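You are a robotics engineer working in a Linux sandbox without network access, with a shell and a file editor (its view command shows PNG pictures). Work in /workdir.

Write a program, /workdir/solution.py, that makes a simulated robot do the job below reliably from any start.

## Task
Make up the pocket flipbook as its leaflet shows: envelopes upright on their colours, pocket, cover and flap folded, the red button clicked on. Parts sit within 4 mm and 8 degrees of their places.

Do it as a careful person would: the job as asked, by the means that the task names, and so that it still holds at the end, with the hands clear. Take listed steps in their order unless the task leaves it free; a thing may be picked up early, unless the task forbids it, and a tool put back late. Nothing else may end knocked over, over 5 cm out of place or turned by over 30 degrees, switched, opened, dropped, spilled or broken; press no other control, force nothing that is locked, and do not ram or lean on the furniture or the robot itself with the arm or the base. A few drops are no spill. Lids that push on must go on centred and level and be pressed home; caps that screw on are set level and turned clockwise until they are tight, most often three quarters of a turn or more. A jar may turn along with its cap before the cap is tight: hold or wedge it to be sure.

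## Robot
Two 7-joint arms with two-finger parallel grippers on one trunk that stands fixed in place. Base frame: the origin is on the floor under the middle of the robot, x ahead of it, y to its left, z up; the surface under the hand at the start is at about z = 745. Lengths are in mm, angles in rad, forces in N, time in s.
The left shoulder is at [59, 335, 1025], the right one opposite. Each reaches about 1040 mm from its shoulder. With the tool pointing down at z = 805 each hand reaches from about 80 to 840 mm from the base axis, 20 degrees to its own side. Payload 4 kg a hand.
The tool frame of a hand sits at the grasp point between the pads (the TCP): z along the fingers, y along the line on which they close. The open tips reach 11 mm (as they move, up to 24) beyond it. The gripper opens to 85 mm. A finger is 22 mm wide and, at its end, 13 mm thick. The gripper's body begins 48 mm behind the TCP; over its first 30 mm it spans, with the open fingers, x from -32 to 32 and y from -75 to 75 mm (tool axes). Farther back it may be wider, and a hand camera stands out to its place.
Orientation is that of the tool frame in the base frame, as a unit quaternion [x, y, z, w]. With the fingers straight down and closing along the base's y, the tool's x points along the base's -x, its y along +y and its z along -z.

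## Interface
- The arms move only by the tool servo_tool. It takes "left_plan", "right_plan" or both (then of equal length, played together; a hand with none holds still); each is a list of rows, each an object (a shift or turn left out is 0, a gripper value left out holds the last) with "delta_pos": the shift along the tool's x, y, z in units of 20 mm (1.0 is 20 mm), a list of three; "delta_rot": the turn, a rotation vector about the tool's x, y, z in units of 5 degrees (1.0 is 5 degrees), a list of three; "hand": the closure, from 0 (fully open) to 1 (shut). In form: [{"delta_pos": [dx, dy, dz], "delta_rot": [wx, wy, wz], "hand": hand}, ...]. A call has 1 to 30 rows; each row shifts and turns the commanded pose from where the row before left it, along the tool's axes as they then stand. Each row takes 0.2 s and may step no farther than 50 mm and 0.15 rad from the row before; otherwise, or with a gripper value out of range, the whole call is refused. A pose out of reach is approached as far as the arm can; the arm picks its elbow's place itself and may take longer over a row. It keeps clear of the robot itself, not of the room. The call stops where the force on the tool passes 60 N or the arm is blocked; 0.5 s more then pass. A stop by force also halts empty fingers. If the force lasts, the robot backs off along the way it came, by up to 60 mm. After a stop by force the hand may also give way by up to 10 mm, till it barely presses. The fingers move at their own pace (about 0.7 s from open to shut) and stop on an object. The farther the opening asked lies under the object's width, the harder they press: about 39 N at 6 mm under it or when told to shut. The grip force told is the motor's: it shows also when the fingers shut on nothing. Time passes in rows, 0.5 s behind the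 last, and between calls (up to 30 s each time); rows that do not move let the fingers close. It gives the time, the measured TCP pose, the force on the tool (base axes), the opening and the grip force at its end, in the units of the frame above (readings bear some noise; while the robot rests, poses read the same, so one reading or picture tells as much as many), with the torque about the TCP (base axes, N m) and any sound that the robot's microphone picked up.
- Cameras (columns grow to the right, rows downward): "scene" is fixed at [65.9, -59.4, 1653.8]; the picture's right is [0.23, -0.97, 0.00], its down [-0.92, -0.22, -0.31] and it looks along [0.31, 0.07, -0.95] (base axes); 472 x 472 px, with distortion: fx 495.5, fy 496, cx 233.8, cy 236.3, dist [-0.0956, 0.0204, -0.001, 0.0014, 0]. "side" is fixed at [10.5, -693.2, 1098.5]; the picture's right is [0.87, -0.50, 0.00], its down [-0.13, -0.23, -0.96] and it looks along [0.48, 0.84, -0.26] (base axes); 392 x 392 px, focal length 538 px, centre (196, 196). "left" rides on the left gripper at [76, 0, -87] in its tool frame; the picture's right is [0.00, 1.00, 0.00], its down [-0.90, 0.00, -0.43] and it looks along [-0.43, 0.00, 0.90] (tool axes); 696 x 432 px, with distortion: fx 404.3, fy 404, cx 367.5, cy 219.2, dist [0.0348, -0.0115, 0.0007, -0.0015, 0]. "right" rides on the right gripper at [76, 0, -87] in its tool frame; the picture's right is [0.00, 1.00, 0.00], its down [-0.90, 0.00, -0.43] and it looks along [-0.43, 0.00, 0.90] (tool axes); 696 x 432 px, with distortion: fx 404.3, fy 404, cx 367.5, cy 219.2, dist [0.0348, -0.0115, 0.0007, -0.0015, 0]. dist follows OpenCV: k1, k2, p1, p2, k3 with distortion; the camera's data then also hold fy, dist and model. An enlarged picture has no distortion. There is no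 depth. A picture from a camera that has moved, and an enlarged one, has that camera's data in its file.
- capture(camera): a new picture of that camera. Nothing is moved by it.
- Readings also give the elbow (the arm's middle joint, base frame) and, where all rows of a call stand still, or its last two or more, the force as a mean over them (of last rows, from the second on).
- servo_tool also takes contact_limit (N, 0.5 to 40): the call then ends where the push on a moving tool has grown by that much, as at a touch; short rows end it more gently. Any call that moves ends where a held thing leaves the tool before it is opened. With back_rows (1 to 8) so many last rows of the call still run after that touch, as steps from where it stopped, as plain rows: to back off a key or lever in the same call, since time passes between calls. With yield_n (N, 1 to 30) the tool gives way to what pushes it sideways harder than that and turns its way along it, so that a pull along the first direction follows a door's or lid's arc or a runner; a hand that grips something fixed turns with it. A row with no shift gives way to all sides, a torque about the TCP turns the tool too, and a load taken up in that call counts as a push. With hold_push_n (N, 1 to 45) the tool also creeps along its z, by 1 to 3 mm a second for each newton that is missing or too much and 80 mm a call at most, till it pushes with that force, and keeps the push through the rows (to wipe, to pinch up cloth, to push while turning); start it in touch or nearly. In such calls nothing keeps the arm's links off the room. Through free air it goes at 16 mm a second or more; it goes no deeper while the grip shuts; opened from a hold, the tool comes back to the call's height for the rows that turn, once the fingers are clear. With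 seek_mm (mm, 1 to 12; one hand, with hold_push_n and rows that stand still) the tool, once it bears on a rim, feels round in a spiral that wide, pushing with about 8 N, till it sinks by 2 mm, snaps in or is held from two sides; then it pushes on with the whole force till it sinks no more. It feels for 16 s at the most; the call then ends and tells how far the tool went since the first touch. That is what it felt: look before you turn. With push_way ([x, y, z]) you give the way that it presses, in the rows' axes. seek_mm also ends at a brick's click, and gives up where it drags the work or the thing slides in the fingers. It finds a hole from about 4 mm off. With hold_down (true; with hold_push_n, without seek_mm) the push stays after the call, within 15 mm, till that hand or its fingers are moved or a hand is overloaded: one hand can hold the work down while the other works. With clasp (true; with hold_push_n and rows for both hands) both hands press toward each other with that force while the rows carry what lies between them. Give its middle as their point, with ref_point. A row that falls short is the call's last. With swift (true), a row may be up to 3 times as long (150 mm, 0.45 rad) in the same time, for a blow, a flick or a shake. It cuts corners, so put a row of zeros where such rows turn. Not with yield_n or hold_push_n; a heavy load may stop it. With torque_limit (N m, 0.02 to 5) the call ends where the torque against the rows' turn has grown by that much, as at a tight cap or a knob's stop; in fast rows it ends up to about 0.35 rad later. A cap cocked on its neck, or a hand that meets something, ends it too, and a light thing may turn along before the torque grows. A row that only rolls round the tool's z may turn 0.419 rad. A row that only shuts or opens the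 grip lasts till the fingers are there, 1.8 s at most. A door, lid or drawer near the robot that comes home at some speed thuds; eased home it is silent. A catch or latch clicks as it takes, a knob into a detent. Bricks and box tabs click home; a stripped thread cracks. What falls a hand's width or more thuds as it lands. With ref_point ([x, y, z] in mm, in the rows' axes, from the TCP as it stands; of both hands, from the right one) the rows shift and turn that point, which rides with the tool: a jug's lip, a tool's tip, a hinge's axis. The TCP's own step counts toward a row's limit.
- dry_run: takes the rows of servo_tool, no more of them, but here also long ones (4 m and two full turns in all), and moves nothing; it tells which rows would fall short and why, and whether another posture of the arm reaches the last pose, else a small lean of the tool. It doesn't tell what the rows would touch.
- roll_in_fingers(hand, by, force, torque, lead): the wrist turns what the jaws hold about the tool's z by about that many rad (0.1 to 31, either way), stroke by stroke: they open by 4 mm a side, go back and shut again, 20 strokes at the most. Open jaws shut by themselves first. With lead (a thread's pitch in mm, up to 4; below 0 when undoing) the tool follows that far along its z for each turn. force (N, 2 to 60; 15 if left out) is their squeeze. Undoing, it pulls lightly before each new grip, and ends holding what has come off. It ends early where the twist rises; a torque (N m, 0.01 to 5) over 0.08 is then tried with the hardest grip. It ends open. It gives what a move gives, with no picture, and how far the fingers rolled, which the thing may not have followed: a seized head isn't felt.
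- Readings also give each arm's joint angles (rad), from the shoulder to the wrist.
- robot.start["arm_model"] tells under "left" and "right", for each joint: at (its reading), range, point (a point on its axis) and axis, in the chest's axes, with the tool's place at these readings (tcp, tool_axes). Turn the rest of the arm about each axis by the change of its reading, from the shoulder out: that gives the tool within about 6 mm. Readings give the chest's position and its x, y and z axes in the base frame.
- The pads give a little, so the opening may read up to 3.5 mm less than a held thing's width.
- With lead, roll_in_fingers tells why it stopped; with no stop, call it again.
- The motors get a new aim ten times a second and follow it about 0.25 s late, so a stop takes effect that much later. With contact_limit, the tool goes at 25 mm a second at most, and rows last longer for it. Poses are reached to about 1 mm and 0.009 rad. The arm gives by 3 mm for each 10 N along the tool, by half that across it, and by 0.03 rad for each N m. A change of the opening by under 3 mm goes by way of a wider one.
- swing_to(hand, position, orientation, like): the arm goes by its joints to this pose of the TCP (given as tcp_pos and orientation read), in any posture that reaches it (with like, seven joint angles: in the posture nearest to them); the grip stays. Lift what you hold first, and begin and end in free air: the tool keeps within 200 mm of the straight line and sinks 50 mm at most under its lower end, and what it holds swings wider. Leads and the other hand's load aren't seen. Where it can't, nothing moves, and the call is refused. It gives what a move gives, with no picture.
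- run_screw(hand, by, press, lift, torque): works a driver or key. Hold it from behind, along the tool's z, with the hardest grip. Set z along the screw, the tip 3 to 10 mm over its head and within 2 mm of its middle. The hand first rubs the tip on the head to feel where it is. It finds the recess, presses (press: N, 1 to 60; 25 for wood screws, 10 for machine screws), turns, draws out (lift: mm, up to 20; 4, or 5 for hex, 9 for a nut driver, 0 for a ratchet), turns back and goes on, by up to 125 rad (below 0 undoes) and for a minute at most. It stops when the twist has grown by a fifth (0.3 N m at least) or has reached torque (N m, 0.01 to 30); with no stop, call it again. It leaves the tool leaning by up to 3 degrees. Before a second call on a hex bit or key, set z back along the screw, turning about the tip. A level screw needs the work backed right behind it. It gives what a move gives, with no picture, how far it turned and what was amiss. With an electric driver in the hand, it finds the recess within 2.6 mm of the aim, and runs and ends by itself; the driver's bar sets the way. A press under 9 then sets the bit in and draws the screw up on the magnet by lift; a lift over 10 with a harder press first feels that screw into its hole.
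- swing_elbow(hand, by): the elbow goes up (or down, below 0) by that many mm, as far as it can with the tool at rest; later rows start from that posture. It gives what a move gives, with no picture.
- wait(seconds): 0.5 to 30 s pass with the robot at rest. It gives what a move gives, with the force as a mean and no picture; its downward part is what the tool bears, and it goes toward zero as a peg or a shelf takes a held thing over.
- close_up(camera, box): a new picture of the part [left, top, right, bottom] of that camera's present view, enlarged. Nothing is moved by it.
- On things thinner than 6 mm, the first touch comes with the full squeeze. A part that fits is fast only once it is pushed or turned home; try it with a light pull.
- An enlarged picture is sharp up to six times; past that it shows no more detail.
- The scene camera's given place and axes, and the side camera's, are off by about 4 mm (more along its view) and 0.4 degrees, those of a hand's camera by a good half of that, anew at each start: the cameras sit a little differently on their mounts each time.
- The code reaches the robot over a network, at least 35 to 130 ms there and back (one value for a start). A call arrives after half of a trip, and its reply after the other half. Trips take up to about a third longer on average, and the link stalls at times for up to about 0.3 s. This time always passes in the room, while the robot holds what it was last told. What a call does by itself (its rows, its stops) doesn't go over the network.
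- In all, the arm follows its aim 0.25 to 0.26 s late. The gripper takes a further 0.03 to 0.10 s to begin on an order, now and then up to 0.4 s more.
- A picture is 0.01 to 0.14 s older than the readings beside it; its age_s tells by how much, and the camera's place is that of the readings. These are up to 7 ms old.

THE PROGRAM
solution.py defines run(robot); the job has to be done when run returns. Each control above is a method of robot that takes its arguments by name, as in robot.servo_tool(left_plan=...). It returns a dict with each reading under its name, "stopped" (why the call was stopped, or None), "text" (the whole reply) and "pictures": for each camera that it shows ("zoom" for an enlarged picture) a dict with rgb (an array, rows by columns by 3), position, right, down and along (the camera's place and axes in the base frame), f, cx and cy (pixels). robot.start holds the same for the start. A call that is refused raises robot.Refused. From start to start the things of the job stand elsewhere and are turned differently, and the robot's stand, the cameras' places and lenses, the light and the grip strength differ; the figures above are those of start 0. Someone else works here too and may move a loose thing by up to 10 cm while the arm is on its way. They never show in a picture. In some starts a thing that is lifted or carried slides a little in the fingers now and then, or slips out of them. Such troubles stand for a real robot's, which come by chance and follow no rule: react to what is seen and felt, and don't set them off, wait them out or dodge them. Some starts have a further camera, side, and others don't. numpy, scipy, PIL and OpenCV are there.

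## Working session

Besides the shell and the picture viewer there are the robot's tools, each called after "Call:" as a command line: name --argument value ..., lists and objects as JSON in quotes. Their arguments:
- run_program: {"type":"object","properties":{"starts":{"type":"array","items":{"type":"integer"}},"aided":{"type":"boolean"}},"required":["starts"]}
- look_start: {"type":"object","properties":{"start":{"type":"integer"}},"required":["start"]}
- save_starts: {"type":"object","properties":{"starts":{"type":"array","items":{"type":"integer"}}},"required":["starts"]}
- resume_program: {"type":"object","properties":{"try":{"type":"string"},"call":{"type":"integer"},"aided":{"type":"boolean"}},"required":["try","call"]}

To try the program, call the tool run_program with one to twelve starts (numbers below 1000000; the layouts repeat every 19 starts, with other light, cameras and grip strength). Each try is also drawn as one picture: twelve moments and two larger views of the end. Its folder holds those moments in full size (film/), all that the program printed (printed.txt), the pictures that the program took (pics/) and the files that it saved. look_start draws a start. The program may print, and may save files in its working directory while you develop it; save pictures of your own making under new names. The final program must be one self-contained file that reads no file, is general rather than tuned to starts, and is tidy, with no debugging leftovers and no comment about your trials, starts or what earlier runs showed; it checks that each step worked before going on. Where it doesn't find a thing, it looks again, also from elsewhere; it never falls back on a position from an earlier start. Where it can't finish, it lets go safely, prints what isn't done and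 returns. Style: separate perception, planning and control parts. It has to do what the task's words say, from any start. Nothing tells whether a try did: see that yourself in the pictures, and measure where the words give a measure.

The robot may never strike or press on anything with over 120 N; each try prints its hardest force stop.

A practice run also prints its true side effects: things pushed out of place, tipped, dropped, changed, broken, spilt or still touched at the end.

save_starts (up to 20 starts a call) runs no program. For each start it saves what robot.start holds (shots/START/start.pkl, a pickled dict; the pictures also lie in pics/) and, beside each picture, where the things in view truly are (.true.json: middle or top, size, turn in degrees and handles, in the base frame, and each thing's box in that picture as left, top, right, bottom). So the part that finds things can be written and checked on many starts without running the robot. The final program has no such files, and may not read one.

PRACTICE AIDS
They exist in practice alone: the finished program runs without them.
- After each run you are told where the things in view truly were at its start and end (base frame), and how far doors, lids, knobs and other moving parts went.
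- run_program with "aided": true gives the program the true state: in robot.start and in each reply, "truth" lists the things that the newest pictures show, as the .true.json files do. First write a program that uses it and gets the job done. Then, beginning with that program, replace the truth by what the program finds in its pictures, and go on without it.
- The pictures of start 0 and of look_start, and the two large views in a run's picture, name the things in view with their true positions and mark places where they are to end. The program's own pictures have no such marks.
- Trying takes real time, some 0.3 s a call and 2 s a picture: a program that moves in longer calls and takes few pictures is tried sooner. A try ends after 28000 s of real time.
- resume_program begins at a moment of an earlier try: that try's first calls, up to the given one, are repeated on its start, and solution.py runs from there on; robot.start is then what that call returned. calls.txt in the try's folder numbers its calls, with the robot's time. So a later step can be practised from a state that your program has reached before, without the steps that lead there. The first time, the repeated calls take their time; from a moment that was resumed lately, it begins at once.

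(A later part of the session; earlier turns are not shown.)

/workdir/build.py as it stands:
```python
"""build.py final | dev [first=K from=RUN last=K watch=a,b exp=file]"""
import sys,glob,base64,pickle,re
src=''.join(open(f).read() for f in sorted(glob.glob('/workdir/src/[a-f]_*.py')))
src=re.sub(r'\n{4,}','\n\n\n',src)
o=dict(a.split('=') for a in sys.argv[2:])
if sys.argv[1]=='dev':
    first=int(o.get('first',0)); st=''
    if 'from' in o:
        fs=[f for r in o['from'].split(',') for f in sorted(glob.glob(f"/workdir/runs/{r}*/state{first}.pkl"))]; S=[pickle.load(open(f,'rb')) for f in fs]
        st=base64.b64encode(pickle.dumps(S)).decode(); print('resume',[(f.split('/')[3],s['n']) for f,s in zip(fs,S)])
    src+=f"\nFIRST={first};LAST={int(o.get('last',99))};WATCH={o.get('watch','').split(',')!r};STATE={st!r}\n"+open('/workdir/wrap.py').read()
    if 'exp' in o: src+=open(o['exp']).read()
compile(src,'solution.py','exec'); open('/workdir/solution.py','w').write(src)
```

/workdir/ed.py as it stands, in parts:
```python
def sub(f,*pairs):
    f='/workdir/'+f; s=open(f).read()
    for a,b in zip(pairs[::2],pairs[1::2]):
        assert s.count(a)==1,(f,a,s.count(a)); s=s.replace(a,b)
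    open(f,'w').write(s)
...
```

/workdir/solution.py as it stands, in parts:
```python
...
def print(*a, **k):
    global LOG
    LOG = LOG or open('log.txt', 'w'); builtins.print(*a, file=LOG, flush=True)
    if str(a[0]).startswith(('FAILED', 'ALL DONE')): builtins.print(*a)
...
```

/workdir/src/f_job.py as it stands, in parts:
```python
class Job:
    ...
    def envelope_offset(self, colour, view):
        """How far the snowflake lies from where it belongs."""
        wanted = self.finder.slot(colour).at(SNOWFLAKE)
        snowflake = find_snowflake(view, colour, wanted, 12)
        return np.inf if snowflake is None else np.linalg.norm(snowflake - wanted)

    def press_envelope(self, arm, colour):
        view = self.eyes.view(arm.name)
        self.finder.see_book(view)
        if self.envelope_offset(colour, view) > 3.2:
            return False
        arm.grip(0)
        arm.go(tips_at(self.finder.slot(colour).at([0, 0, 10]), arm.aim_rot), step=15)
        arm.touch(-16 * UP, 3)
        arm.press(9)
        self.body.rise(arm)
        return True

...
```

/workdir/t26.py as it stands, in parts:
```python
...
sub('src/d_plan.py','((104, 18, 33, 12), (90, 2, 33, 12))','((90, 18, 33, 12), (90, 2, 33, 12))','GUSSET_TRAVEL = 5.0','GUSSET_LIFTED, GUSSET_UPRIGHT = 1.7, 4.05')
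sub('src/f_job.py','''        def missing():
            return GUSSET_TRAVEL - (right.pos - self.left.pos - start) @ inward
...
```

```bash
cd /workdir && cat src/b_w_fit.py; cat wrap.py
```

```text
def paleness(red, blue, light):
    return blue - np.abs(red) + 0.2 * light


EDGE_TONES = {"red": lambda red, blue, light: red, "blue": lambda red, blue, light: blue - red,
              "green": lambda red, blue, light: -red, "cream": paleness}


def edges(corners):
    """Points along the sides of a polygon that runs anticlockwise, and the level directions out of it."""
    points, outward = [], []
    for start, end in zip(corners, np.roll(corners, -1, 0)):
        share = np.linspace(0.08, 0.92, int(np.linalg.norm(end - start) / 3))[:, None]
        points.append(start + share * (end - start))
        outward.append(np.tile(unit(np.cross(end - start, UP)), (len(share), 1)))
    return np.vstack(points), np.vstack(outward)


def silhouette(frame, outline, profile, eye):
    """The outline of a low solid as an eye sees it. Its profile lists (inset, height) from the foot up."""
    points, outward = frame.at(outline[0]), outline[1] @ frame.rot.T
    slant = np.sum((points - eye) * outward, 1) / (eye[2] - frame.origin[2])
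    inset, height = np.array(profile, float).T
    edge = (slant[:, None] * height - inset).argmax(1)
    return points - inset[edge, None] * outward + height[edge, None] * UP, outward


def trace(view, points, outward, tone, reach):
    """Where, within `reach` of each point, the tone falls most steeply going outward; and if that is to be trusted."""
    steps = np.arange(-reach - 1, reach + 1.01, 0.2)
    along = np.cross(UP, outward)
    lines = points[:, None] + steps[:, None] * outward[:, None]
    samples = [view.sample(lines + shift * along[:, None]) for shift in (-1, 0, 1)]
    level = np.mean([tone(*values) for values, _ in samples], 0).astype(np.float32)
    fall = -np.gradient(cv2.GaussianBlur(level, (9, 1), 1.6), 0.2, axis=1)
    peak = 5 + fall[:, 5:-5].argmax(1)
    before, top, after = (fall[np.arange(len(peak)), peak + k] for k in (-1, 0, 1))
    found = steps[peak] + 0.1 * np.clip((after - before) / np.maximum(2 * top - before - after, 1e-6), -1, 1)
    seen = np.all([free for _, free in samples], (0, 2))
    return points + found[:, None] * outward, seen, seen & (top > 0.03)


def fit_outline(views, shape, tone, guess, spread):
    """Fit shape(values, view) -> (points, outward) to the edges in the views.

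    `spread` tells how far each value may lie from its guess. Gives the values and the share of the outline that fits.
    """
    guess = values = np.array(guess, float)
    for reach in (5.0, 2.5, 1.2):
        targets, normals, seen = [], [], 0
        for view in views:
            points, outward = shape(values, view)
            found, visible, good = trace(view, points, outward, tone, reach)
            along = np.cross(UP, outward[good])
            pixels = view.project(found[good])
            across = unit(view.project(found[good] + along) - pixels)[:, ::-1] * [1, -1]
            targets.append((view, good, pixels, across / view.scale(found[good])[:, None]))
            normals.append(outward[good, :2])
            seen += max(visible.sum(), 0.4 * len(points))

        def misfit(trial):
            return np.concatenate([np.sum((view.project(shape(trial, view)[0][good]) - pixels) * across, 1)
                                   for view, good, pixels, across in targets])

        values = least_squares(lambda trial: np.r_[misfit(trial), 0.3 * (trial - guess) / spread], values,
                               loss="soft_l1" if reach > 4 else "cauchy", f_scale=0.3, max_nfev=25).x
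    fitting = np.vstack(normals)[np.abs(misfit(values)) < 0.6]
    pinned = np.linalg.eigvalsh(fitting.T @ fitting)[0] > 5
    return values, pinned * len(fitting) / seen


BACK_OUTLINE = edges(corners(2 * COVER.hinge, 2 * POCKET.hinge))
COVER_OUTLINE = edges(corners(COVER.length, 2 * POCKET.hinge))
ENVELOPE_OUTLINE = edges(corners(*ENVELOPE))


def open_book_shape(values, view):
    """The white back and cover of the open book at (x, y, yaw, cover's angle) and, if given, a camera's error."""
    book, angle = Frame(*values[:3]), values[3]
    reach, side, _ = ([COVER.length / 2, 0, 0] + COVER_OUTLINE[0] * [-1, 1, 1]).T
    cover = COVER.point(0, angle, reach[:, None], side[:, None], 0.5)
    points = book.at(np.vstack([BACK_OUTLINE[0] + UP, cover]))
    if len(values) > 4:
        shift, spin = view.corrected(values[4:])
        points = view.position + (points - view.position - shift) @ spin
    return points, np.vstack([BACK_OUTLINE[1], COVER_OUTLINE[1]]) @ book.rot.T


def envelope_shape(values, view):
    return silhouette(Frame(*values), ENVELOPE_OUTLINE, [(0, 0), (0, ENVELOPE_THICK)], view.position)


def button_shape(values, view):
    frame = Frame(values[0], values[1], 0, values[2])
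    return silhouette(frame, (BUTTON_RADIUS * CIRCLE, CIRCLE), BUTTON_PROFILE, view.position)


def find_snowflake(view, colour, middle, reach, normals=(UP,)):
    """The middle of the six-armed snowflake on an envelope of this colour, level with a point and near it; or None.

    The envelope is taken to face along one of the normals.
    """
    def mean(image, weights):
        return cv2.filter2D(image.astype(np.float32), -1, weights / np.count_nonzero(weights))

    def likeness(normal):
        on_envelope = cells - sight * (cells @ normal / (sight @ normal))[..., None]
        x, y, _ = np.moveaxis(on_envelope @ Frame(0, 0, 0, 0, normal).rot, -1, 0)
        arms, around, disc = (ring(*radii)(x, y) for radii in ((3.5, 8), (9.3, 12), (0, 12)))
        waves = (wave(6 * np.arctan2(y, x)) for wave in (np.cos, np.sin))
        sixfold = np.hypot(*(mean(level, arms * (wave - wave[arms].mean())) for wave in waves))
        spread = np.sqrt(np.abs(mean(level ** 2, disc) - mean(level, disc) ** 2) + 0.02 ** 2)
        return sixfold / spread * (mean(paper * over.seen, around) > 0.4)

    over, sight = Overhead(view, middle, middle[2] - TABLE, reach + 13, 0.5), middle - view.position
    cells = np.stack(np.meshgrid(*[np.arange(-24, 25) * over.cell] * 2, [0], indexing="ij"), -1)[:, :, 0]
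    level = cv2.GaussianBlur(over.red, (0, 0), 0.7)
    paper = 1 - sum(map(over.tint, ("red", "blue", "green"))) if colour == "cream" else over.tint(colour)
    scores = np.max([likeness(normal) for normal in normals], 0) * (over.distance(middle) <= reach)
    peak = np.unravel_index(scores.argmax(), scores.shape)
    return over.points[peak] if scores[peak] > 0.3 else None


def find_pin(view, near, reach):
    """The tip of the brass pin near a point, or None. The view has to slant, so that the tip stands out."""
    over = Overhead(view, near, PIN[2] - PIN_BALL, reach + 18, 0.15)
    brass = (cv2.GaussianBlur(over.blue, (0, 0), 1.0) < -0.58) & (over.red < 0.7) & over.seen
    brass = cv2.morphologyEx(brass.astype(np.uint8), cv2.MORPH_CLOSE, np.ones((7, 7)))
    count, labels, stats, _ = cv2.connectedComponentsWithStats(cv2.morphologyEx(brass, cv2.MORPH_OPEN, np.ones((3, 3))))
    sight = unit(near - view.position)
    away = unit(sight * [1, 1, 0])
    tips = []
    for label in range(1, count):
        if 25 < stats[label, cv2.CC_STAT_AREA] * over.cell ** 2 < 300:
            points = over.points[labels == label]
            ahead = points @ away
            tip = points[ahead > ahead.max() - 1.2].mean(0)
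            tips.append(tip + away * (ahead.max() - tip @ away + PIN_BALL / sight[2]))
    tips = [tip for tip in tips if np.linalg.norm((tip - near)[:2]) < reach]
    return min(tips, key=lambda tip: np.linalg.norm(tip - near), default=None)


def spot_book(view, near, span, bare=False):
    """The open book, roughly, by its coloured frames; or None."""
    yaws = range(-165, -14, 5)
    book, score = Overhead(view, near, 4, span, 3).match(book_pattern(bare), 150, yaws)
    return book if score > 0.3 else None


def spot_leaflet(view, book):
    """The middle of the leaflet's foot behind the book, or None."""
    over = Overhead(view, book.at([0, 170, 0]), 0, 420, 3)
    u, v, _ = np.moveaxis(book.local(over.points), -1, 0)
    leaflet, score = over.match(LEAFLET_PATTERN, 245, book.yaw + np.arange(-46, 47, 2),
                                (np.abs(u) > 260) | (v < 55) | (v > 320))
    return leaflet if score > 0.4 else None


def spot(name, view, near, span, leaflet, not_at=()):
    """An envelope or the button, roughly, and rather near a point than far from it; or None."""
    button = name == "button"
    over = Overhead(view, near, BUTTON_HEIGHT / 2 if button else REST_TOP, span, 2 if button else 2.5)
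    handicap = over.behind(leaflet) + 0.0008 * np.maximum(over.distance(near) - 200, 0)
    handicap += sum(over.distance(frame.origin) < 40 for frame in not_at)
    frame, score = (over.match(BUTTON_PATTERN, 22, [0], handicap) if button else
                    over.match(envelope_pattern(name), 55, range(-180, 0, 6), handicap))
    return frame if score > (0.45 if button else 0.55) else None


def measure_book(view, guess, cover_angle):
    """The open book and its cover's angle from its white outline, or None."""
    starts = [(guess, cover_angle)]
    if rough := spot_book(view, guess.origin, 250):
        starts += [(rough, angle) for angle in (4, 16, 30)]
    starts += [(guess.moved(0, v), cover_angle) for v in (-6, 6)]
    best, best_score = None, 0.6
    for book, angle in starts:
        values, share = fit_outline([view], open_book_shape, paleness, [*book.origin[:2], book.yaw, angle],
                                    [10, 10, 5, 4])
        score = share - 0.004 * abs(values[3] - cover_angle)
        if score > best_score + 0.01:
            best, best_score = (Frame(*values[:3]), values[3] if score > 0.7 else cover_angle), score
    return best


def shows_pocket_folded(view, book):
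    """Whether the pocket's greenish outside lies over the cream envelope."""
    over = Overhead(view, book.origin, 6, 70, 1)
    pocket, paper = (over.red[over.within(book, box(u, v, 36, 8))] for u, v in ((0, -53), (-10, 0)))
    return min(len(pocket), len(paper)) > 30 and np.median(pocket) < np.median(paper) - 0.04


def shows_book_shut(view, book):
    """Whether the dark cover lies on the book, and the pale flap on the cover."""
    over = Overhead(view, book.origin, 10, 80, 1)
    cover, flap = (over.tint("dark")[over.within(book, part)] for part in (box(-25, 0, 24, 100), box(30, 0, 18, 50)))
    return min(len(cover), len(flap)) > 30 and cover.mean() > 0.5 and flap.mean() < 0.3


def measure_camera(views, guesses):
    """The book and a hand camera's correction, from views of the book with the hand turned differently; or None.

    The guesses at the book come from opposite sides, so that the camera's error drops out of their mean.
    """
    place = np.mean([[*guess.origin[:2], guess.yaw] for guess in guesses], 0)
    for shift in ((0, 0), (5, 0), (-5, 0), (0, 5), (0, -5)):
        values, share = fit_outline(views, open_book_shape, paleness, [*place, 7, *shift, 0, 0, 0],
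                                    [20, 20, 10, 3, 4, 4, 4, 0.3, 0.3])
        if share > 0.8 and np.abs(values[4:]).max() < 14:
            return Frame(*values[:3]), values[4:]
    return None


def along_sight(view, frame, height):
    """A frame moved along the line of sight to the height at which the thing is known to lie."""
    sight = frame.origin - view.position
    return Frame(*(frame.origin + sight * (height - frame.height) / sight[2])[:2], frame.yaw, height)


def standing(view, frame, ground):
    """A small thing, measured as if on the table, moved along the line of sight to where it meets these points."""
    for height in np.arange(REST_TOP + ENVELOPE_THICK, 0, -0.5):
        foot = along_sight(view, frame, height)
        if np.any((np.linalg.norm(ground[:, :2] - foot.origin[:2], axis=1) < 3) & (ground[:, 2] > foot.origin[2])):
            return foot
    return frame


def measure_envelope(view, colour, guess):
    """The underside of an envelope lying level on its rest or the table, with v toward its snowflake; or None."""
    values, share = fit_outline([view], envelope_shape, EDGE_TONES[colour],
                                [*guess.origin[:2], guess.yaw, REST_TOP - ENVELOPE_THICK], [20, 20, 10, 10])
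    if share < 0.55 or not -12 < values[3] < REST_TOP + 8:
        return None
    frame = along_sight(view, Frame(*values), REST_TOP if values[3] > 5 else 0.0)
    for candidate in (frame, frame.moved(0, 0, 180)):
        if find_snowflake(view, colour, candidate.at(SNOWFLAKE), 3) is not None:
            return candidate
    return None


def outline_contrast(view, envelope):
    """How much of an envelope's outline shows as an edge of any kind, less the share of edges inside it."""
    points, outward = ENVELOPE_OUTLINE
    lines = points[:, None] + np.arange(-7, 1.5, 2)[:, None] * outward[:, None] + ENVELOPE_THICK * UP
    values, seen = view.sample(envelope.at(lines))
    jumps = np.linalg.norm(np.diff(values, axis=2), axis=0)
    jumps = jumps / (jumps + 0.1) * seen.all(1, keepdims=True)
    return jumps[:, -1].mean() - jumps[:, :-1].mean()


def measure_fallen(view, colour, near, ground):
    """The underside of an envelope that may lie aslant on other things, from its snowflake and outline; or None."""
    def lying(yaw, normal, offset):
        sight = snowflake - view.position
        top = snowflake + sight * (offset + ENVELOPE_THICK - normal @ snowflake) / (normal @ sight)
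        x, y, z = top - Frame(0, 0, yaw, 0, normal).rot @ SNOWFLAKE
        return Frame(x, y, yaw, z - TABLE, normal)

    def settled(yaw, height, shift, sag):
        under = ground - sag * (ground[:, 2:] - TABLE) * UP
        return lying(yaw, *resting_plane(lying(yaw, UP, TABLE + height).moved(*shift), under))

    slants = [UP] + [turn(heading(azimuth), 20) @ UP for azimuth in range(0, 360, 60)]
    snowflake = find_snowflake(view, colour, np.r_[near[:2], TABLE + 7], 90, slants)
    if snowflake is None:
        return None
    ground = ground[np.linalg.norm(ground - snowflake, axis=1) < 60]
    doubts = [(3, shift, 0) for shift in ((0, 0), (3, 0), (-3, 0), (0, 3), (0, -3))]
    doubts += [(REST_TOP, (0, 0), 0), (3, (0, 0), 0.5)]
    contrast = partial(outline_contrast, view)
    yaw = max((settled(yaw, *doubt) for yaw in range(0, 360, 4) for doubt in doubts), key=contrast).yaw
    envelope = max((settled(yaw + turned, *doubt) for turned in range(-3, 4) for doubt in doubts), key=contrast)
    return envelope if contrast(envelope) > 0.12 else None


def measure_button(view, guess, held=False):
    """The middle of the button's foot, or None. A held button's height is taken as known."""
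    values, share = fit_outline([view], button_shape, EDGE_TONES["red"], [*guess.origin[:2], guess.height],
                                [20, 20, 0.01 if held else 6])
    if share < (0.5 if held else 0.65) or abs(values[2] - guess.height) > 30:
        return None
    return along_sight(view, Frame(*values[:2], 0, values[2]), guess.height)


class Eyes:
    """Takes pictures, with the cameras' errors taken out and the hands masked."""

    def __init__(self, robot, arms):
        self.robot, self.arms = robot, arms
        self.corrections = {camera: np.zeros(5) for camera in (*arms, "scene")}

    def view(self, camera, around=None, radius=30):
        """A new view; enlarged round a point, if one is given."""
        view = self.wrap(camera, self.robot.capture(camera=camera)["pictures"][camera])
        if around is not None:
            pixel, half = view.project(around), radius * view.scale(around) * np.array([1.4, 1])
            part = np.clip([pixel - half, pixel + half], 0, view.size).astype(int)
            if np.all(part[1] - part[0] > 20):
                reply = self.robot.close_up(camera=camera, box=part.ravel().tolist())
                view = self.wrap(camera, reply["pictures"]["zoom"])
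        return view

    def wrap(self, camera, picture):
        if camera not in self.arms:
            return View(picture, np.eye(3), self.corrections[camera])
        view = View(picture, self.arms[camera].rot, self.corrections[camera])
        for arm in self.arms.values():
            view.hide(skin((arm.pos, arm.rot), arm.width), 2.5)
        return view


# ---- development wrapper
import pickle, time, base64, traceback
from PIL import Image
np.set_printoptions(precision=1, suppress=True, linewidth=170)
class Tap:
    def __init__(s, robot, n): s.r = robot; s.start = robot.start; s.Refused = robot.Refused; s.n = n; s.truth = []
    def __getattr__(s, name):
        f = getattr(s.r, name)
        def call(**kw):
            s.n += 1
            try: o = f(**kw)
            except s.Refused as e: s.n -= 1; print('  refused', name, str(e)[:60]); raise
            s.truth = o.get('truth', s.truth)
            if name in ('servo_tool', 'swing_to'):
                t = [e for e in o['text'].split('chest axes')[-1].split('\n')[1:] if 'changed by as much' not in e and e.strip()]
                if t or (o['stopped'] and 'changed by as much' not in o['stopped']): print('  >>', s.n, name, (o['stopped'] or '')[:150], [e[:150] for e in t])
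            return o
        return call
J = None
import builtins
LOG = None
def print(*a, **k):
    global LOG
    LOG = LOG or open('log.txt', 'w'); builtins.print(*a, file=LOG, flush=True)
    if str(a[0]).startswith(('FAILED', 'ALL DONE')): builtins.print(*a)
def caller(k=2):
    import sys
    f = sys._getframe(k); names = []
    while f and len(names) < 2:
        if f.f_code.co_name not in ('call', 'go', 'shift', 'follow', '<lambda>', 'w', '<genexpr>', 'f'): names.append(f.f_code.co_name)
        f = f.f_back
    return '<'.join(names)
_wrap = Eyes.wrap
def wrap_save(self, camera, picture):
    v = _wrap(self, camera, picture); name = f'v{self.robot.n:03d}_{camera}'
    Image.fromarray(picture['rgb']).save(name + '.png')
    d = {k: x for k, x in picture.items() if k != 'rgb'}
    d.update(truth=self.robot.truth, mount=v.mount, corr=self.corrections[camera].copy(), book=J.book and (*J.book.origin[:2], J.book.yaw),
             hands=[((a.pos, a.rot), a.width) for a in self.arms.values()] if camera in self.arms else [])
    pickle.dump(d, open(name + '.pkl', 'wb')); return v
Eyes.wrap = wrap_save
CAMS = {}
def info(tag, c=(-10, -5, 25), r=100):
    T = []
    for cam in ('side', 'scene'):
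        if cam not in CAMS: continue
        v = CAMS[cam]; p = J.book.at(c); px = v.project(p); h = r * v.scale(p)
        b = np.clip([px - h, px + h], 0, v.size).astype(int)
        if np.any(b[1] - b[0] < 20): continue
        o = J.body.robot.close_up(camera=cam, box=b.ravel().tolist()); T += o.get('truth', [])
        Image.fromarray(o['pictures']['zoom']['rgb']).save(f'i{J.body.robot.n:03d}_{tag}_{cam}.png')
    global INFO; INFO = T
    d = {t['name'].split()[-1]: t['now'] for t in T if 'now' in t}
    bk = [(J.book.local(t['centre']) - [0, 0, 10], round(t['yaw'] - J.book.yaw, 1), t['tilt']) for t in T if t['name'] == 'scored flipbook']
    env = []
    if bk and 'spine' in d and 'cover' in d:
        t = [t for t in T if t['name'] == 'scored flipbook'][0]; B = Frame(*t['centre'][:2], t['yaw']); A = d['spine'] + d['cover']; root = COVER.point(d['spine'], A, 0, 0, 0)
        for c in {tuple(t['centre']): t for t in T if 'hook' in t['name'] and (t['tilt'] > 2 or t['centre'][2] > 749)}.values():
            p = B.local(c['centre']) - root; env.append(f"(r{p @ COVER.along(A):.1f} v{p[1]:.1f} n{p @ COVER.along(A + 90):.1f} t{c['tilt'] - A:.0f})")
    print('   #', tag, ' '.join(f'{k[0]}{d[k]:.0f}' for k in ('gusset', 'pocket', 'spine', 'cover', 'wing', 'flap') if k in d), *(bk[0] if bk else ()), *sorted(env, key=lambda e: 'v-' in e), flush=True)
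def log(cls, name, show):
    f = getattr(cls, name)
    def w(self, *a, **k):
        r = f(self, *a, **k); show(self, r, a, k); return r
    setattr(cls, name, w)
def at(a): return J.book.local(tips_at([0, 0, 0], a.rot, a.width)[0] * -1 + a.pos if a.width > 3 else a.tip)
def arm_line(tag):
    def show(a, r, args, k):
        print(f' {a.robot.n} {caller(3)} {a.name[0]} {tag}', '' if r is None else r, at(a), 'F', np.round(a.force @ J.book.rot), f'w{a.width:.1f}/{a.squeeze:.0f}')
        if caller(3).split('<')[0] in WATCH or caller(3).split('<')[-1] in WATCH: info(tag)
    return show
log(Arm, 'level', lambda a, r, args, k: print('   level', np.round(a.torque @ a.rot, 2).tolist(), np.degrees(a.rot[2, :2]), at(a)))
for n in ('touch', 'press', 'grip'): log(Arm, n, lambda a, r, args, k, n=n: J.book and arm_line(n)(a, r, args, k))
log(Arm, 'follow', lambda a, r, args, k: len(args[0]) > 1 and arm_line('follow')(a, r, args, k))
def fm(F): return F and f'({F.origin[0]:.1f},{F.origin[1]:.1f},{F.yaw:.1f},h{F.height:.0f}' + (f',t{np.degrees(np.arccos(min(1, F.normal[2]))):.0f})' if F.normal[2] < 1 else ')')
def err(F, key):
    t = [t for t in J.body.robot.truth if key(t['name'])]
    if not t or not F: return ''
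    t = min(t, key=lambda t: np.linalg.norm(t['centre'] - F.origin)); return f"err {F.local(t['centre'])[:2]} {wrap(t['yaw'] - F.yaw):.1f} z{t['centre'][2] - 746.5:.0f} t{t['tilt']}"
log(Finder, 'see', lambda s, r, a, k: print(f' {s.body.robot.n} see', a[0], r, fm(s.things[a[0]]), err(s.things[a[0]], lambda n: ('button' if a[0] == 'button' else 'hook') in n)))
log(Finder, 'still_there', lambda s, r, a, k: r or print(f' {s.body.robot.n} NOT still there', a[0]))
log(Job, 'take', lambda s, r, a, k: r or print(f' {s.body.robot.n} TAKE FAILED', a[0], len(s.planner.balked), at(a[1]), a[1].force))
log(Job, 'envelope_offset', lambda s, r, a, k: print(f' offset {r:.1f}'))
for n in ('shows_pocket_folded', 'shows_book_shut'):
    globals()[n] = (lambda f, n: lambda *a: (r := f(*a), print('  ', n, r))[0])(globals()[n], n)
log(Finder, 'see_book', lambda s, r, a, k: print(f' {s.body.robot.n} book', r, fm(s.book), f'{s.cover_angle:.1f}', err(s.book, lambda n: n == 'scored flipbook')))
log(Finder, 'survey', lambda s, r, a, k: print(' corr', *s.eyes.corrections.values(), 'book', fm(s.book), 'leaflet', fm(s.room.leaflet)))
log(Planner, 'book_place', lambda s, r, a, k: print(' book_place', a[0].local(r[0].origin)[:2], round(wrap(r[0].yaw - a[0].yaw)), r[1], f'{s.book_cost(*r):.1f}'))
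log(Planner, 'button_place', lambda s, r, a, k: print(' button_place', a[2].local(a[0].origin)[:2], r and a[2].local(r.origin)[:2]))
for n in ('find_pin', 'find_snowflake', 'measure_button'):
    def mk(f, n):
        def w(*a, **k):
            r = f(*a, **k)
            if n == 'find_pin' or k.get('held'): print('  ', n, r is not None and J.book.local(getattr(r, 'origin', r)), [(t['name'][-6:], J.book.local(t['centre'])) for t in J.body.robot.truth if t['name'] in ('scored flipbook', 'closure button')])
            elif n == 'find_snowflake' and 3 < a[3] < 50: print('   snowflake', r is not None and (r - a[2]) @ J.book.rot)
            return r
        return w
    globals()[n] = mk(globals()[n], n)
def state():
    f = J.finder; fr = lambda F: F and (*map(float, F.origin[:2]), F.yaw, F.height); bl = lambda B: [(fr(b[0]), *b[1:]) for b in B]
    return dict(lifted=f.lifted, book=fr(f.book), angle=f.cover_angle, things={k: fr(v) for k, v in f.things.items()}, corr=f.eyes.corrections, leaflet=fr(J.room.leaflet),
                rests=bl(J.room.rests), kit=bl(J.room.kit), table=J.room.table, az=J.flap_azimuth, goal=fr(J.goal), aims={h: (a.aim, a.aim_rot) for h, a in J.body.arms.items()},
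                start={k: v for k, v in J.body.robot.start.items() if k in ('arm_model', 'chest position')}, rd={k: v for k, v in J.left.readings.items() if k.startswith(('left_', 'right_'))},
                cams=PICS, n=J.body.robot.n)
def run(robot):
    global J, PICS
    S = pickle.loads(base64.b64decode(STATE)) if STATE else None
    if S:
        S = min(S, key=lambda s: sum(np.linalg.norm(np.subtract(s['rd'][k], robot.start[k])) for k in ('left_tcp_pos', 'right_tcp_pos') if k in robot.start))
        for k, v in {**S['start'], **S['rd']}.items(): robot.start.setdefault(k, v)
    tap = Tap(robot, S['n'] if S else 0); J = Job(tap)
    PICS = S['cams'] if S else {c: {**p, 'rgb': p['rgb'].shape} for c, p in robot.start['pictures'].items() if c in ('side', 'scene')}
    for c, p in PICS.items(): CAMS[c] = View({**p, 'rgb': np.zeros(p['rgb'])}, np.eye(3), np.zeros(5))
    if S:
        fr = lambda t: t and Frame(*t); f = J.finder; bl = lambda B: [(fr(b[0]), *b[1:]) for b in B]
        f.book, f.cover_angle, f.things = fr(S['book']), S['angle'], {k: fr(v) for k, v in S['things'].items()}; f.eyes.corrections.update({k: v[:5] for k, v in S['corr'].items()})
        J.room.leaflet, J.room.rests, J.room.kit, J.room.table, J.flap_azimuth = fr(S['leaflet']), bl(S['rests']), bl(S['kit']), S['table'], S['az']
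        J.goal = fr(S['goal']); f.lifted = S.get('lifted', set(COLOURS[:max(0, FIRST - 2)])); f.shut = FIRST > 8
        for h, a in J.body.arms.items(): a.aim, a.aim_rot = S['aims'][h]
    log(Arm, 'settle', lambda a, r, args, k: caller(3).startswith('feel_for_pin') and k.get('within') and (info('probe', (19, 0, 20), 40), print('   true button-pin', [J.book.local(t['centre'])[:2] - J.book.local(b['centre'])[:2] - [19, 0] for t in INFO if 'button' in t['name'] for b in INFO if b['name'] == 'scored flipbook'][:1])))
    if 'experiment' in globals(): return experiment(J)
    for k, (name, step) in enumerate(J.steps()):
        if k < FIRST: continue
        if k > LAST: break
        pickle.dump(state(), open(f'state{k}.pkl', 'wb')); print(f'== {k} {name} @call {tap.n} t={J.left.readings["t"]:.0f}', flush=True)
        try: step()
        except (Failed, robot.Refused) as e:
            print('FAILED', name, e); J.book and info('failed')
            with suppress(Failed, robot.Refused): J.let_go()
            return
        if k >= 6: info(f'done{k}')
    print('ALL DONE', tap.n, J.left.readings['t'])
log(Planner, 'drag', lambda s, r, a, k: print(' DRAG', J.book.local(a[0].origin), r is not None and r @ J.book.rot))
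```

```bash
cd /workdir && grep -h " offset" runs/09[0-7]*/log.txt | awk '{print $2}' | sort -n | awk '{a[NR]=$1} END{print NR; for(q=10;q<=100;q+=10) printf "%s ", a[int(NR*q/100)]; print ""; for(i=NR-25;i<=NR;i++) printf "%s ", a[i]}'; echo; cat ed.py; ls runs | tail -12; grep -l "TAKE FAILED button\|NOT still there button" runs/0[6-9]*/log.txt | head -20
```

```text
192
0.5 0.5 0.7 1.0 1.1 1.4 1.6 1.8 2.5 5.5 
2.5 2.5 2.5 2.5 2.5 2.5 2.5 2.7 2.7 2.8 3.0 3.0 3.0 3.2 3.4 3.5 3.5 3.6 3.6 4.0 4.1 4.5 4.6 5.0 5.1 5.5 
def sub(f,*pairs):
    f='/workdir/'+f; s=open(f).read()
    for a,b in zip(pairs[::2],pairs[1::2]):
        assert s.count(a)==1,(f,a,s.count(a)); s=s.replace(a,b)
    open(f,'w').write(s)
def between(f,a,b,new):
    f='/workdir/'+f; s=open(f).read(); i=s.index(a); j=s.index(b,i+1) if b else len(s); open(f,'w').write(s[:i]+new+s[j:])
096_start189
096_start190
096_start191
096_start192
097_start189
097_start193
097_start194
097_start195
097_start196
097_start197
097_start198
097_start199
runs/060_start63/log.txt
runs/071_start85/log.txt
runs/071_start86/log.txt
runs/088_start153/log.txt
runs/091_start176/log.txt
runs/091_start177/log.txt
runs/092_start180/log.txt
```

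```bash
cd /workdir && ls runs/092_start180 | grep -v "^v\|^i\|^state" ; cat runs/092_start180/printed.txt | tail -5; for f in runs/09[0-2]*/log.txt; do echo $(echo $f | cut -d/ -f2) $(grep -h " offset" $f | awk '{print $2}'); done; grep -n "slid\|snowflake" runs/096_start187/log.txt | head -40
```

```text
calls.txt
film
film.png
log.txt
pics
printed.txt
solution.py
ALL DONE 317 582.7
090_start164 0.5 1.0 1.8 1.1 0.5
090_start165 1.6 0.5 0.5 1.1 1.1
090_start166 1.6 0.7 0.5 2.1 0.7
090_start167 1.8 0.7 1.5 0.5 0.5
090_start168 1.0 0.7 1.0 0.5 1.8
090_start169 1.1 0.7 0.5 0.5 1.6
091_start170 0.7 1.6 2.1 0.7 2.1
091_start171
091_start172 0.7 1.4 1.4 0.5 2.5
091_start173 1.0 0.7 0.7 1.1 2.5
091_start174 0.5 0.5 1.0 2.5 1.0
091_start175 0.7 1.8 0.5 1.5 1.6
091_start176 1.4 2.1 0.5 1.1 3.0
091_start177 1.0 0.5 1.0 0.7 1.5
092_start171 1.4 0.7 0.5 0.0 1.1
092_start178 1.1 1.0 0.5 0.7 0.7
092_start179 1.6 0.7 1.6 1.0 3.0
092_start180 1.6 1.0 1.1 0.7 2.1
092_start181 1.8 1.5 1.1
092_start182 0.5 1.5 1.5 1.1 3.6
092_start183 1.6 0.0 1.1 1.6 2.5
092_start184 0.7 0.5 0.5 1.1 0.0
092_start185 1.0 0.5 0.5 1.1 2.5
092_start186 1.0 1.4 0.7 0.7 1.6
22:   snowflake [ 0.1 -0.5  0. ]
32:   snowflake [-0.5 -0.1  0. ]
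41:   snowflake [0.5 0.1 0. ]
49:   snowflake [-0.4 -1.1  0. ]
53:   snowflake [-0.1  0.5  0. ]
61:   snowflake [ 0.1 -0.5  0. ]
72:   snowflake [ 0.1 -0.5  0. ]
78:   snowflake [-1.  -0.1  0. ]
82:   snowflake [0. 0. 0.]
90:   snowflake [-0.4 -0.6  0. ]
103:   snowflake [0.5 0.1 0. ]
107:   snowflake [ 0.6 -0.4  0. ]
111:   snowflake [-1.4 -0.7  0. ]
119:   snowflake [ 0.1 -0.5  0. ]
133:   snowflake [ 0.1 -1.   0. ]
137:   snowflake [ 0.3 -2.   0. ]
141:   snowflake [2.5 3.9 0. ]
146:   snowflake [0. 0. 0.]
152:   snowflake [-0.4 -4.6  0. ]
156:   snowflake [0.1 3.  0. ]
168:   snowflake [-1.4 -0.7  0. ]
```

```bash
cd /workdir && cat > /tmp/e.py <<'E'
from ed import *
sub('src/f_job.py','self.envelope_offset(colour, view) > 3.2','self.envelope_offset(colour, view) > 2.7')
E
PYTHONPATH=. python /tmp/e.py && python build.py final && awk 'length>120' solution.py | wc -l && wc -l solution.py && (python -m pyflakes solution.py 2>&1 | head) ; python - <<'E'
import re,ast,collections
s=open('/workdir/solution.py').read()
t=ast.parse(s)
names=collections.Counter(re.findall(r'[A-Za-z_][A-Za-z_0-9]*',s))
defs=[n.name for n in ast.walk(t) if isinstance(n,(ast.FunctionDef,ast.ClassDef))]
for n in t.body:
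    if isinstance(n,ast.Assign):
        defs+=[x.id for tg in n.targets for x in ast.walk(tg) if isinstance(x,ast.Name)]
    if isinstance(n,(ast.Import,ast.ImportFrom)):
        defs+=[(a.asname or a.name) for a in n.names]
print([d for d in defs if names[d]<2])
print([l for l in s.split('\n') if 'print' in l or '#' in l or 'open(' in l])
E
cp solution.py old/final_098.py; rm -rf old/src_098; cp -r src old/src_098
```

```text
0
2089 solution.py
python3.13: No module named pyflakes
[]
['# ======================================================================== geometry and dimensions', '# ======================================================================== perception', '# ======================================================================== planning', "# The hands' axes, places and ways at the book, in its frame. A panel's state is (strip's angle, panel's angle).", 'COVER_PRESS = 9.0  # Much more, or a corner of the finger instead of its level edge, unhooks the envelope underneath.', 'def footprint(blocks):', '        known = [footprint(open_book_blocks(book) + button_blocks(button) + self.rests)]', '                + 2 * shortfall(self.room.gap(footprint(open_book_blocks(book)) + 6 * UP), 3)', '# ======================================================================== control', "# ======================================================================== the job's steps", '    # ---------------------------------------------------------------- taking things', '    # ---------------------------------------------------------------- making room', '    # ---------------------------------------------------------------- the envelopes', '    # ---------------------------------------------------------------- the folds', '    # ----------------------------------------------------------------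 the button', '            print(f"Stopped, as {error}. Not done: {\', \'.join(name for name, _ in steps[done:])}.")', '    print("The flipbook is made up.")']
```

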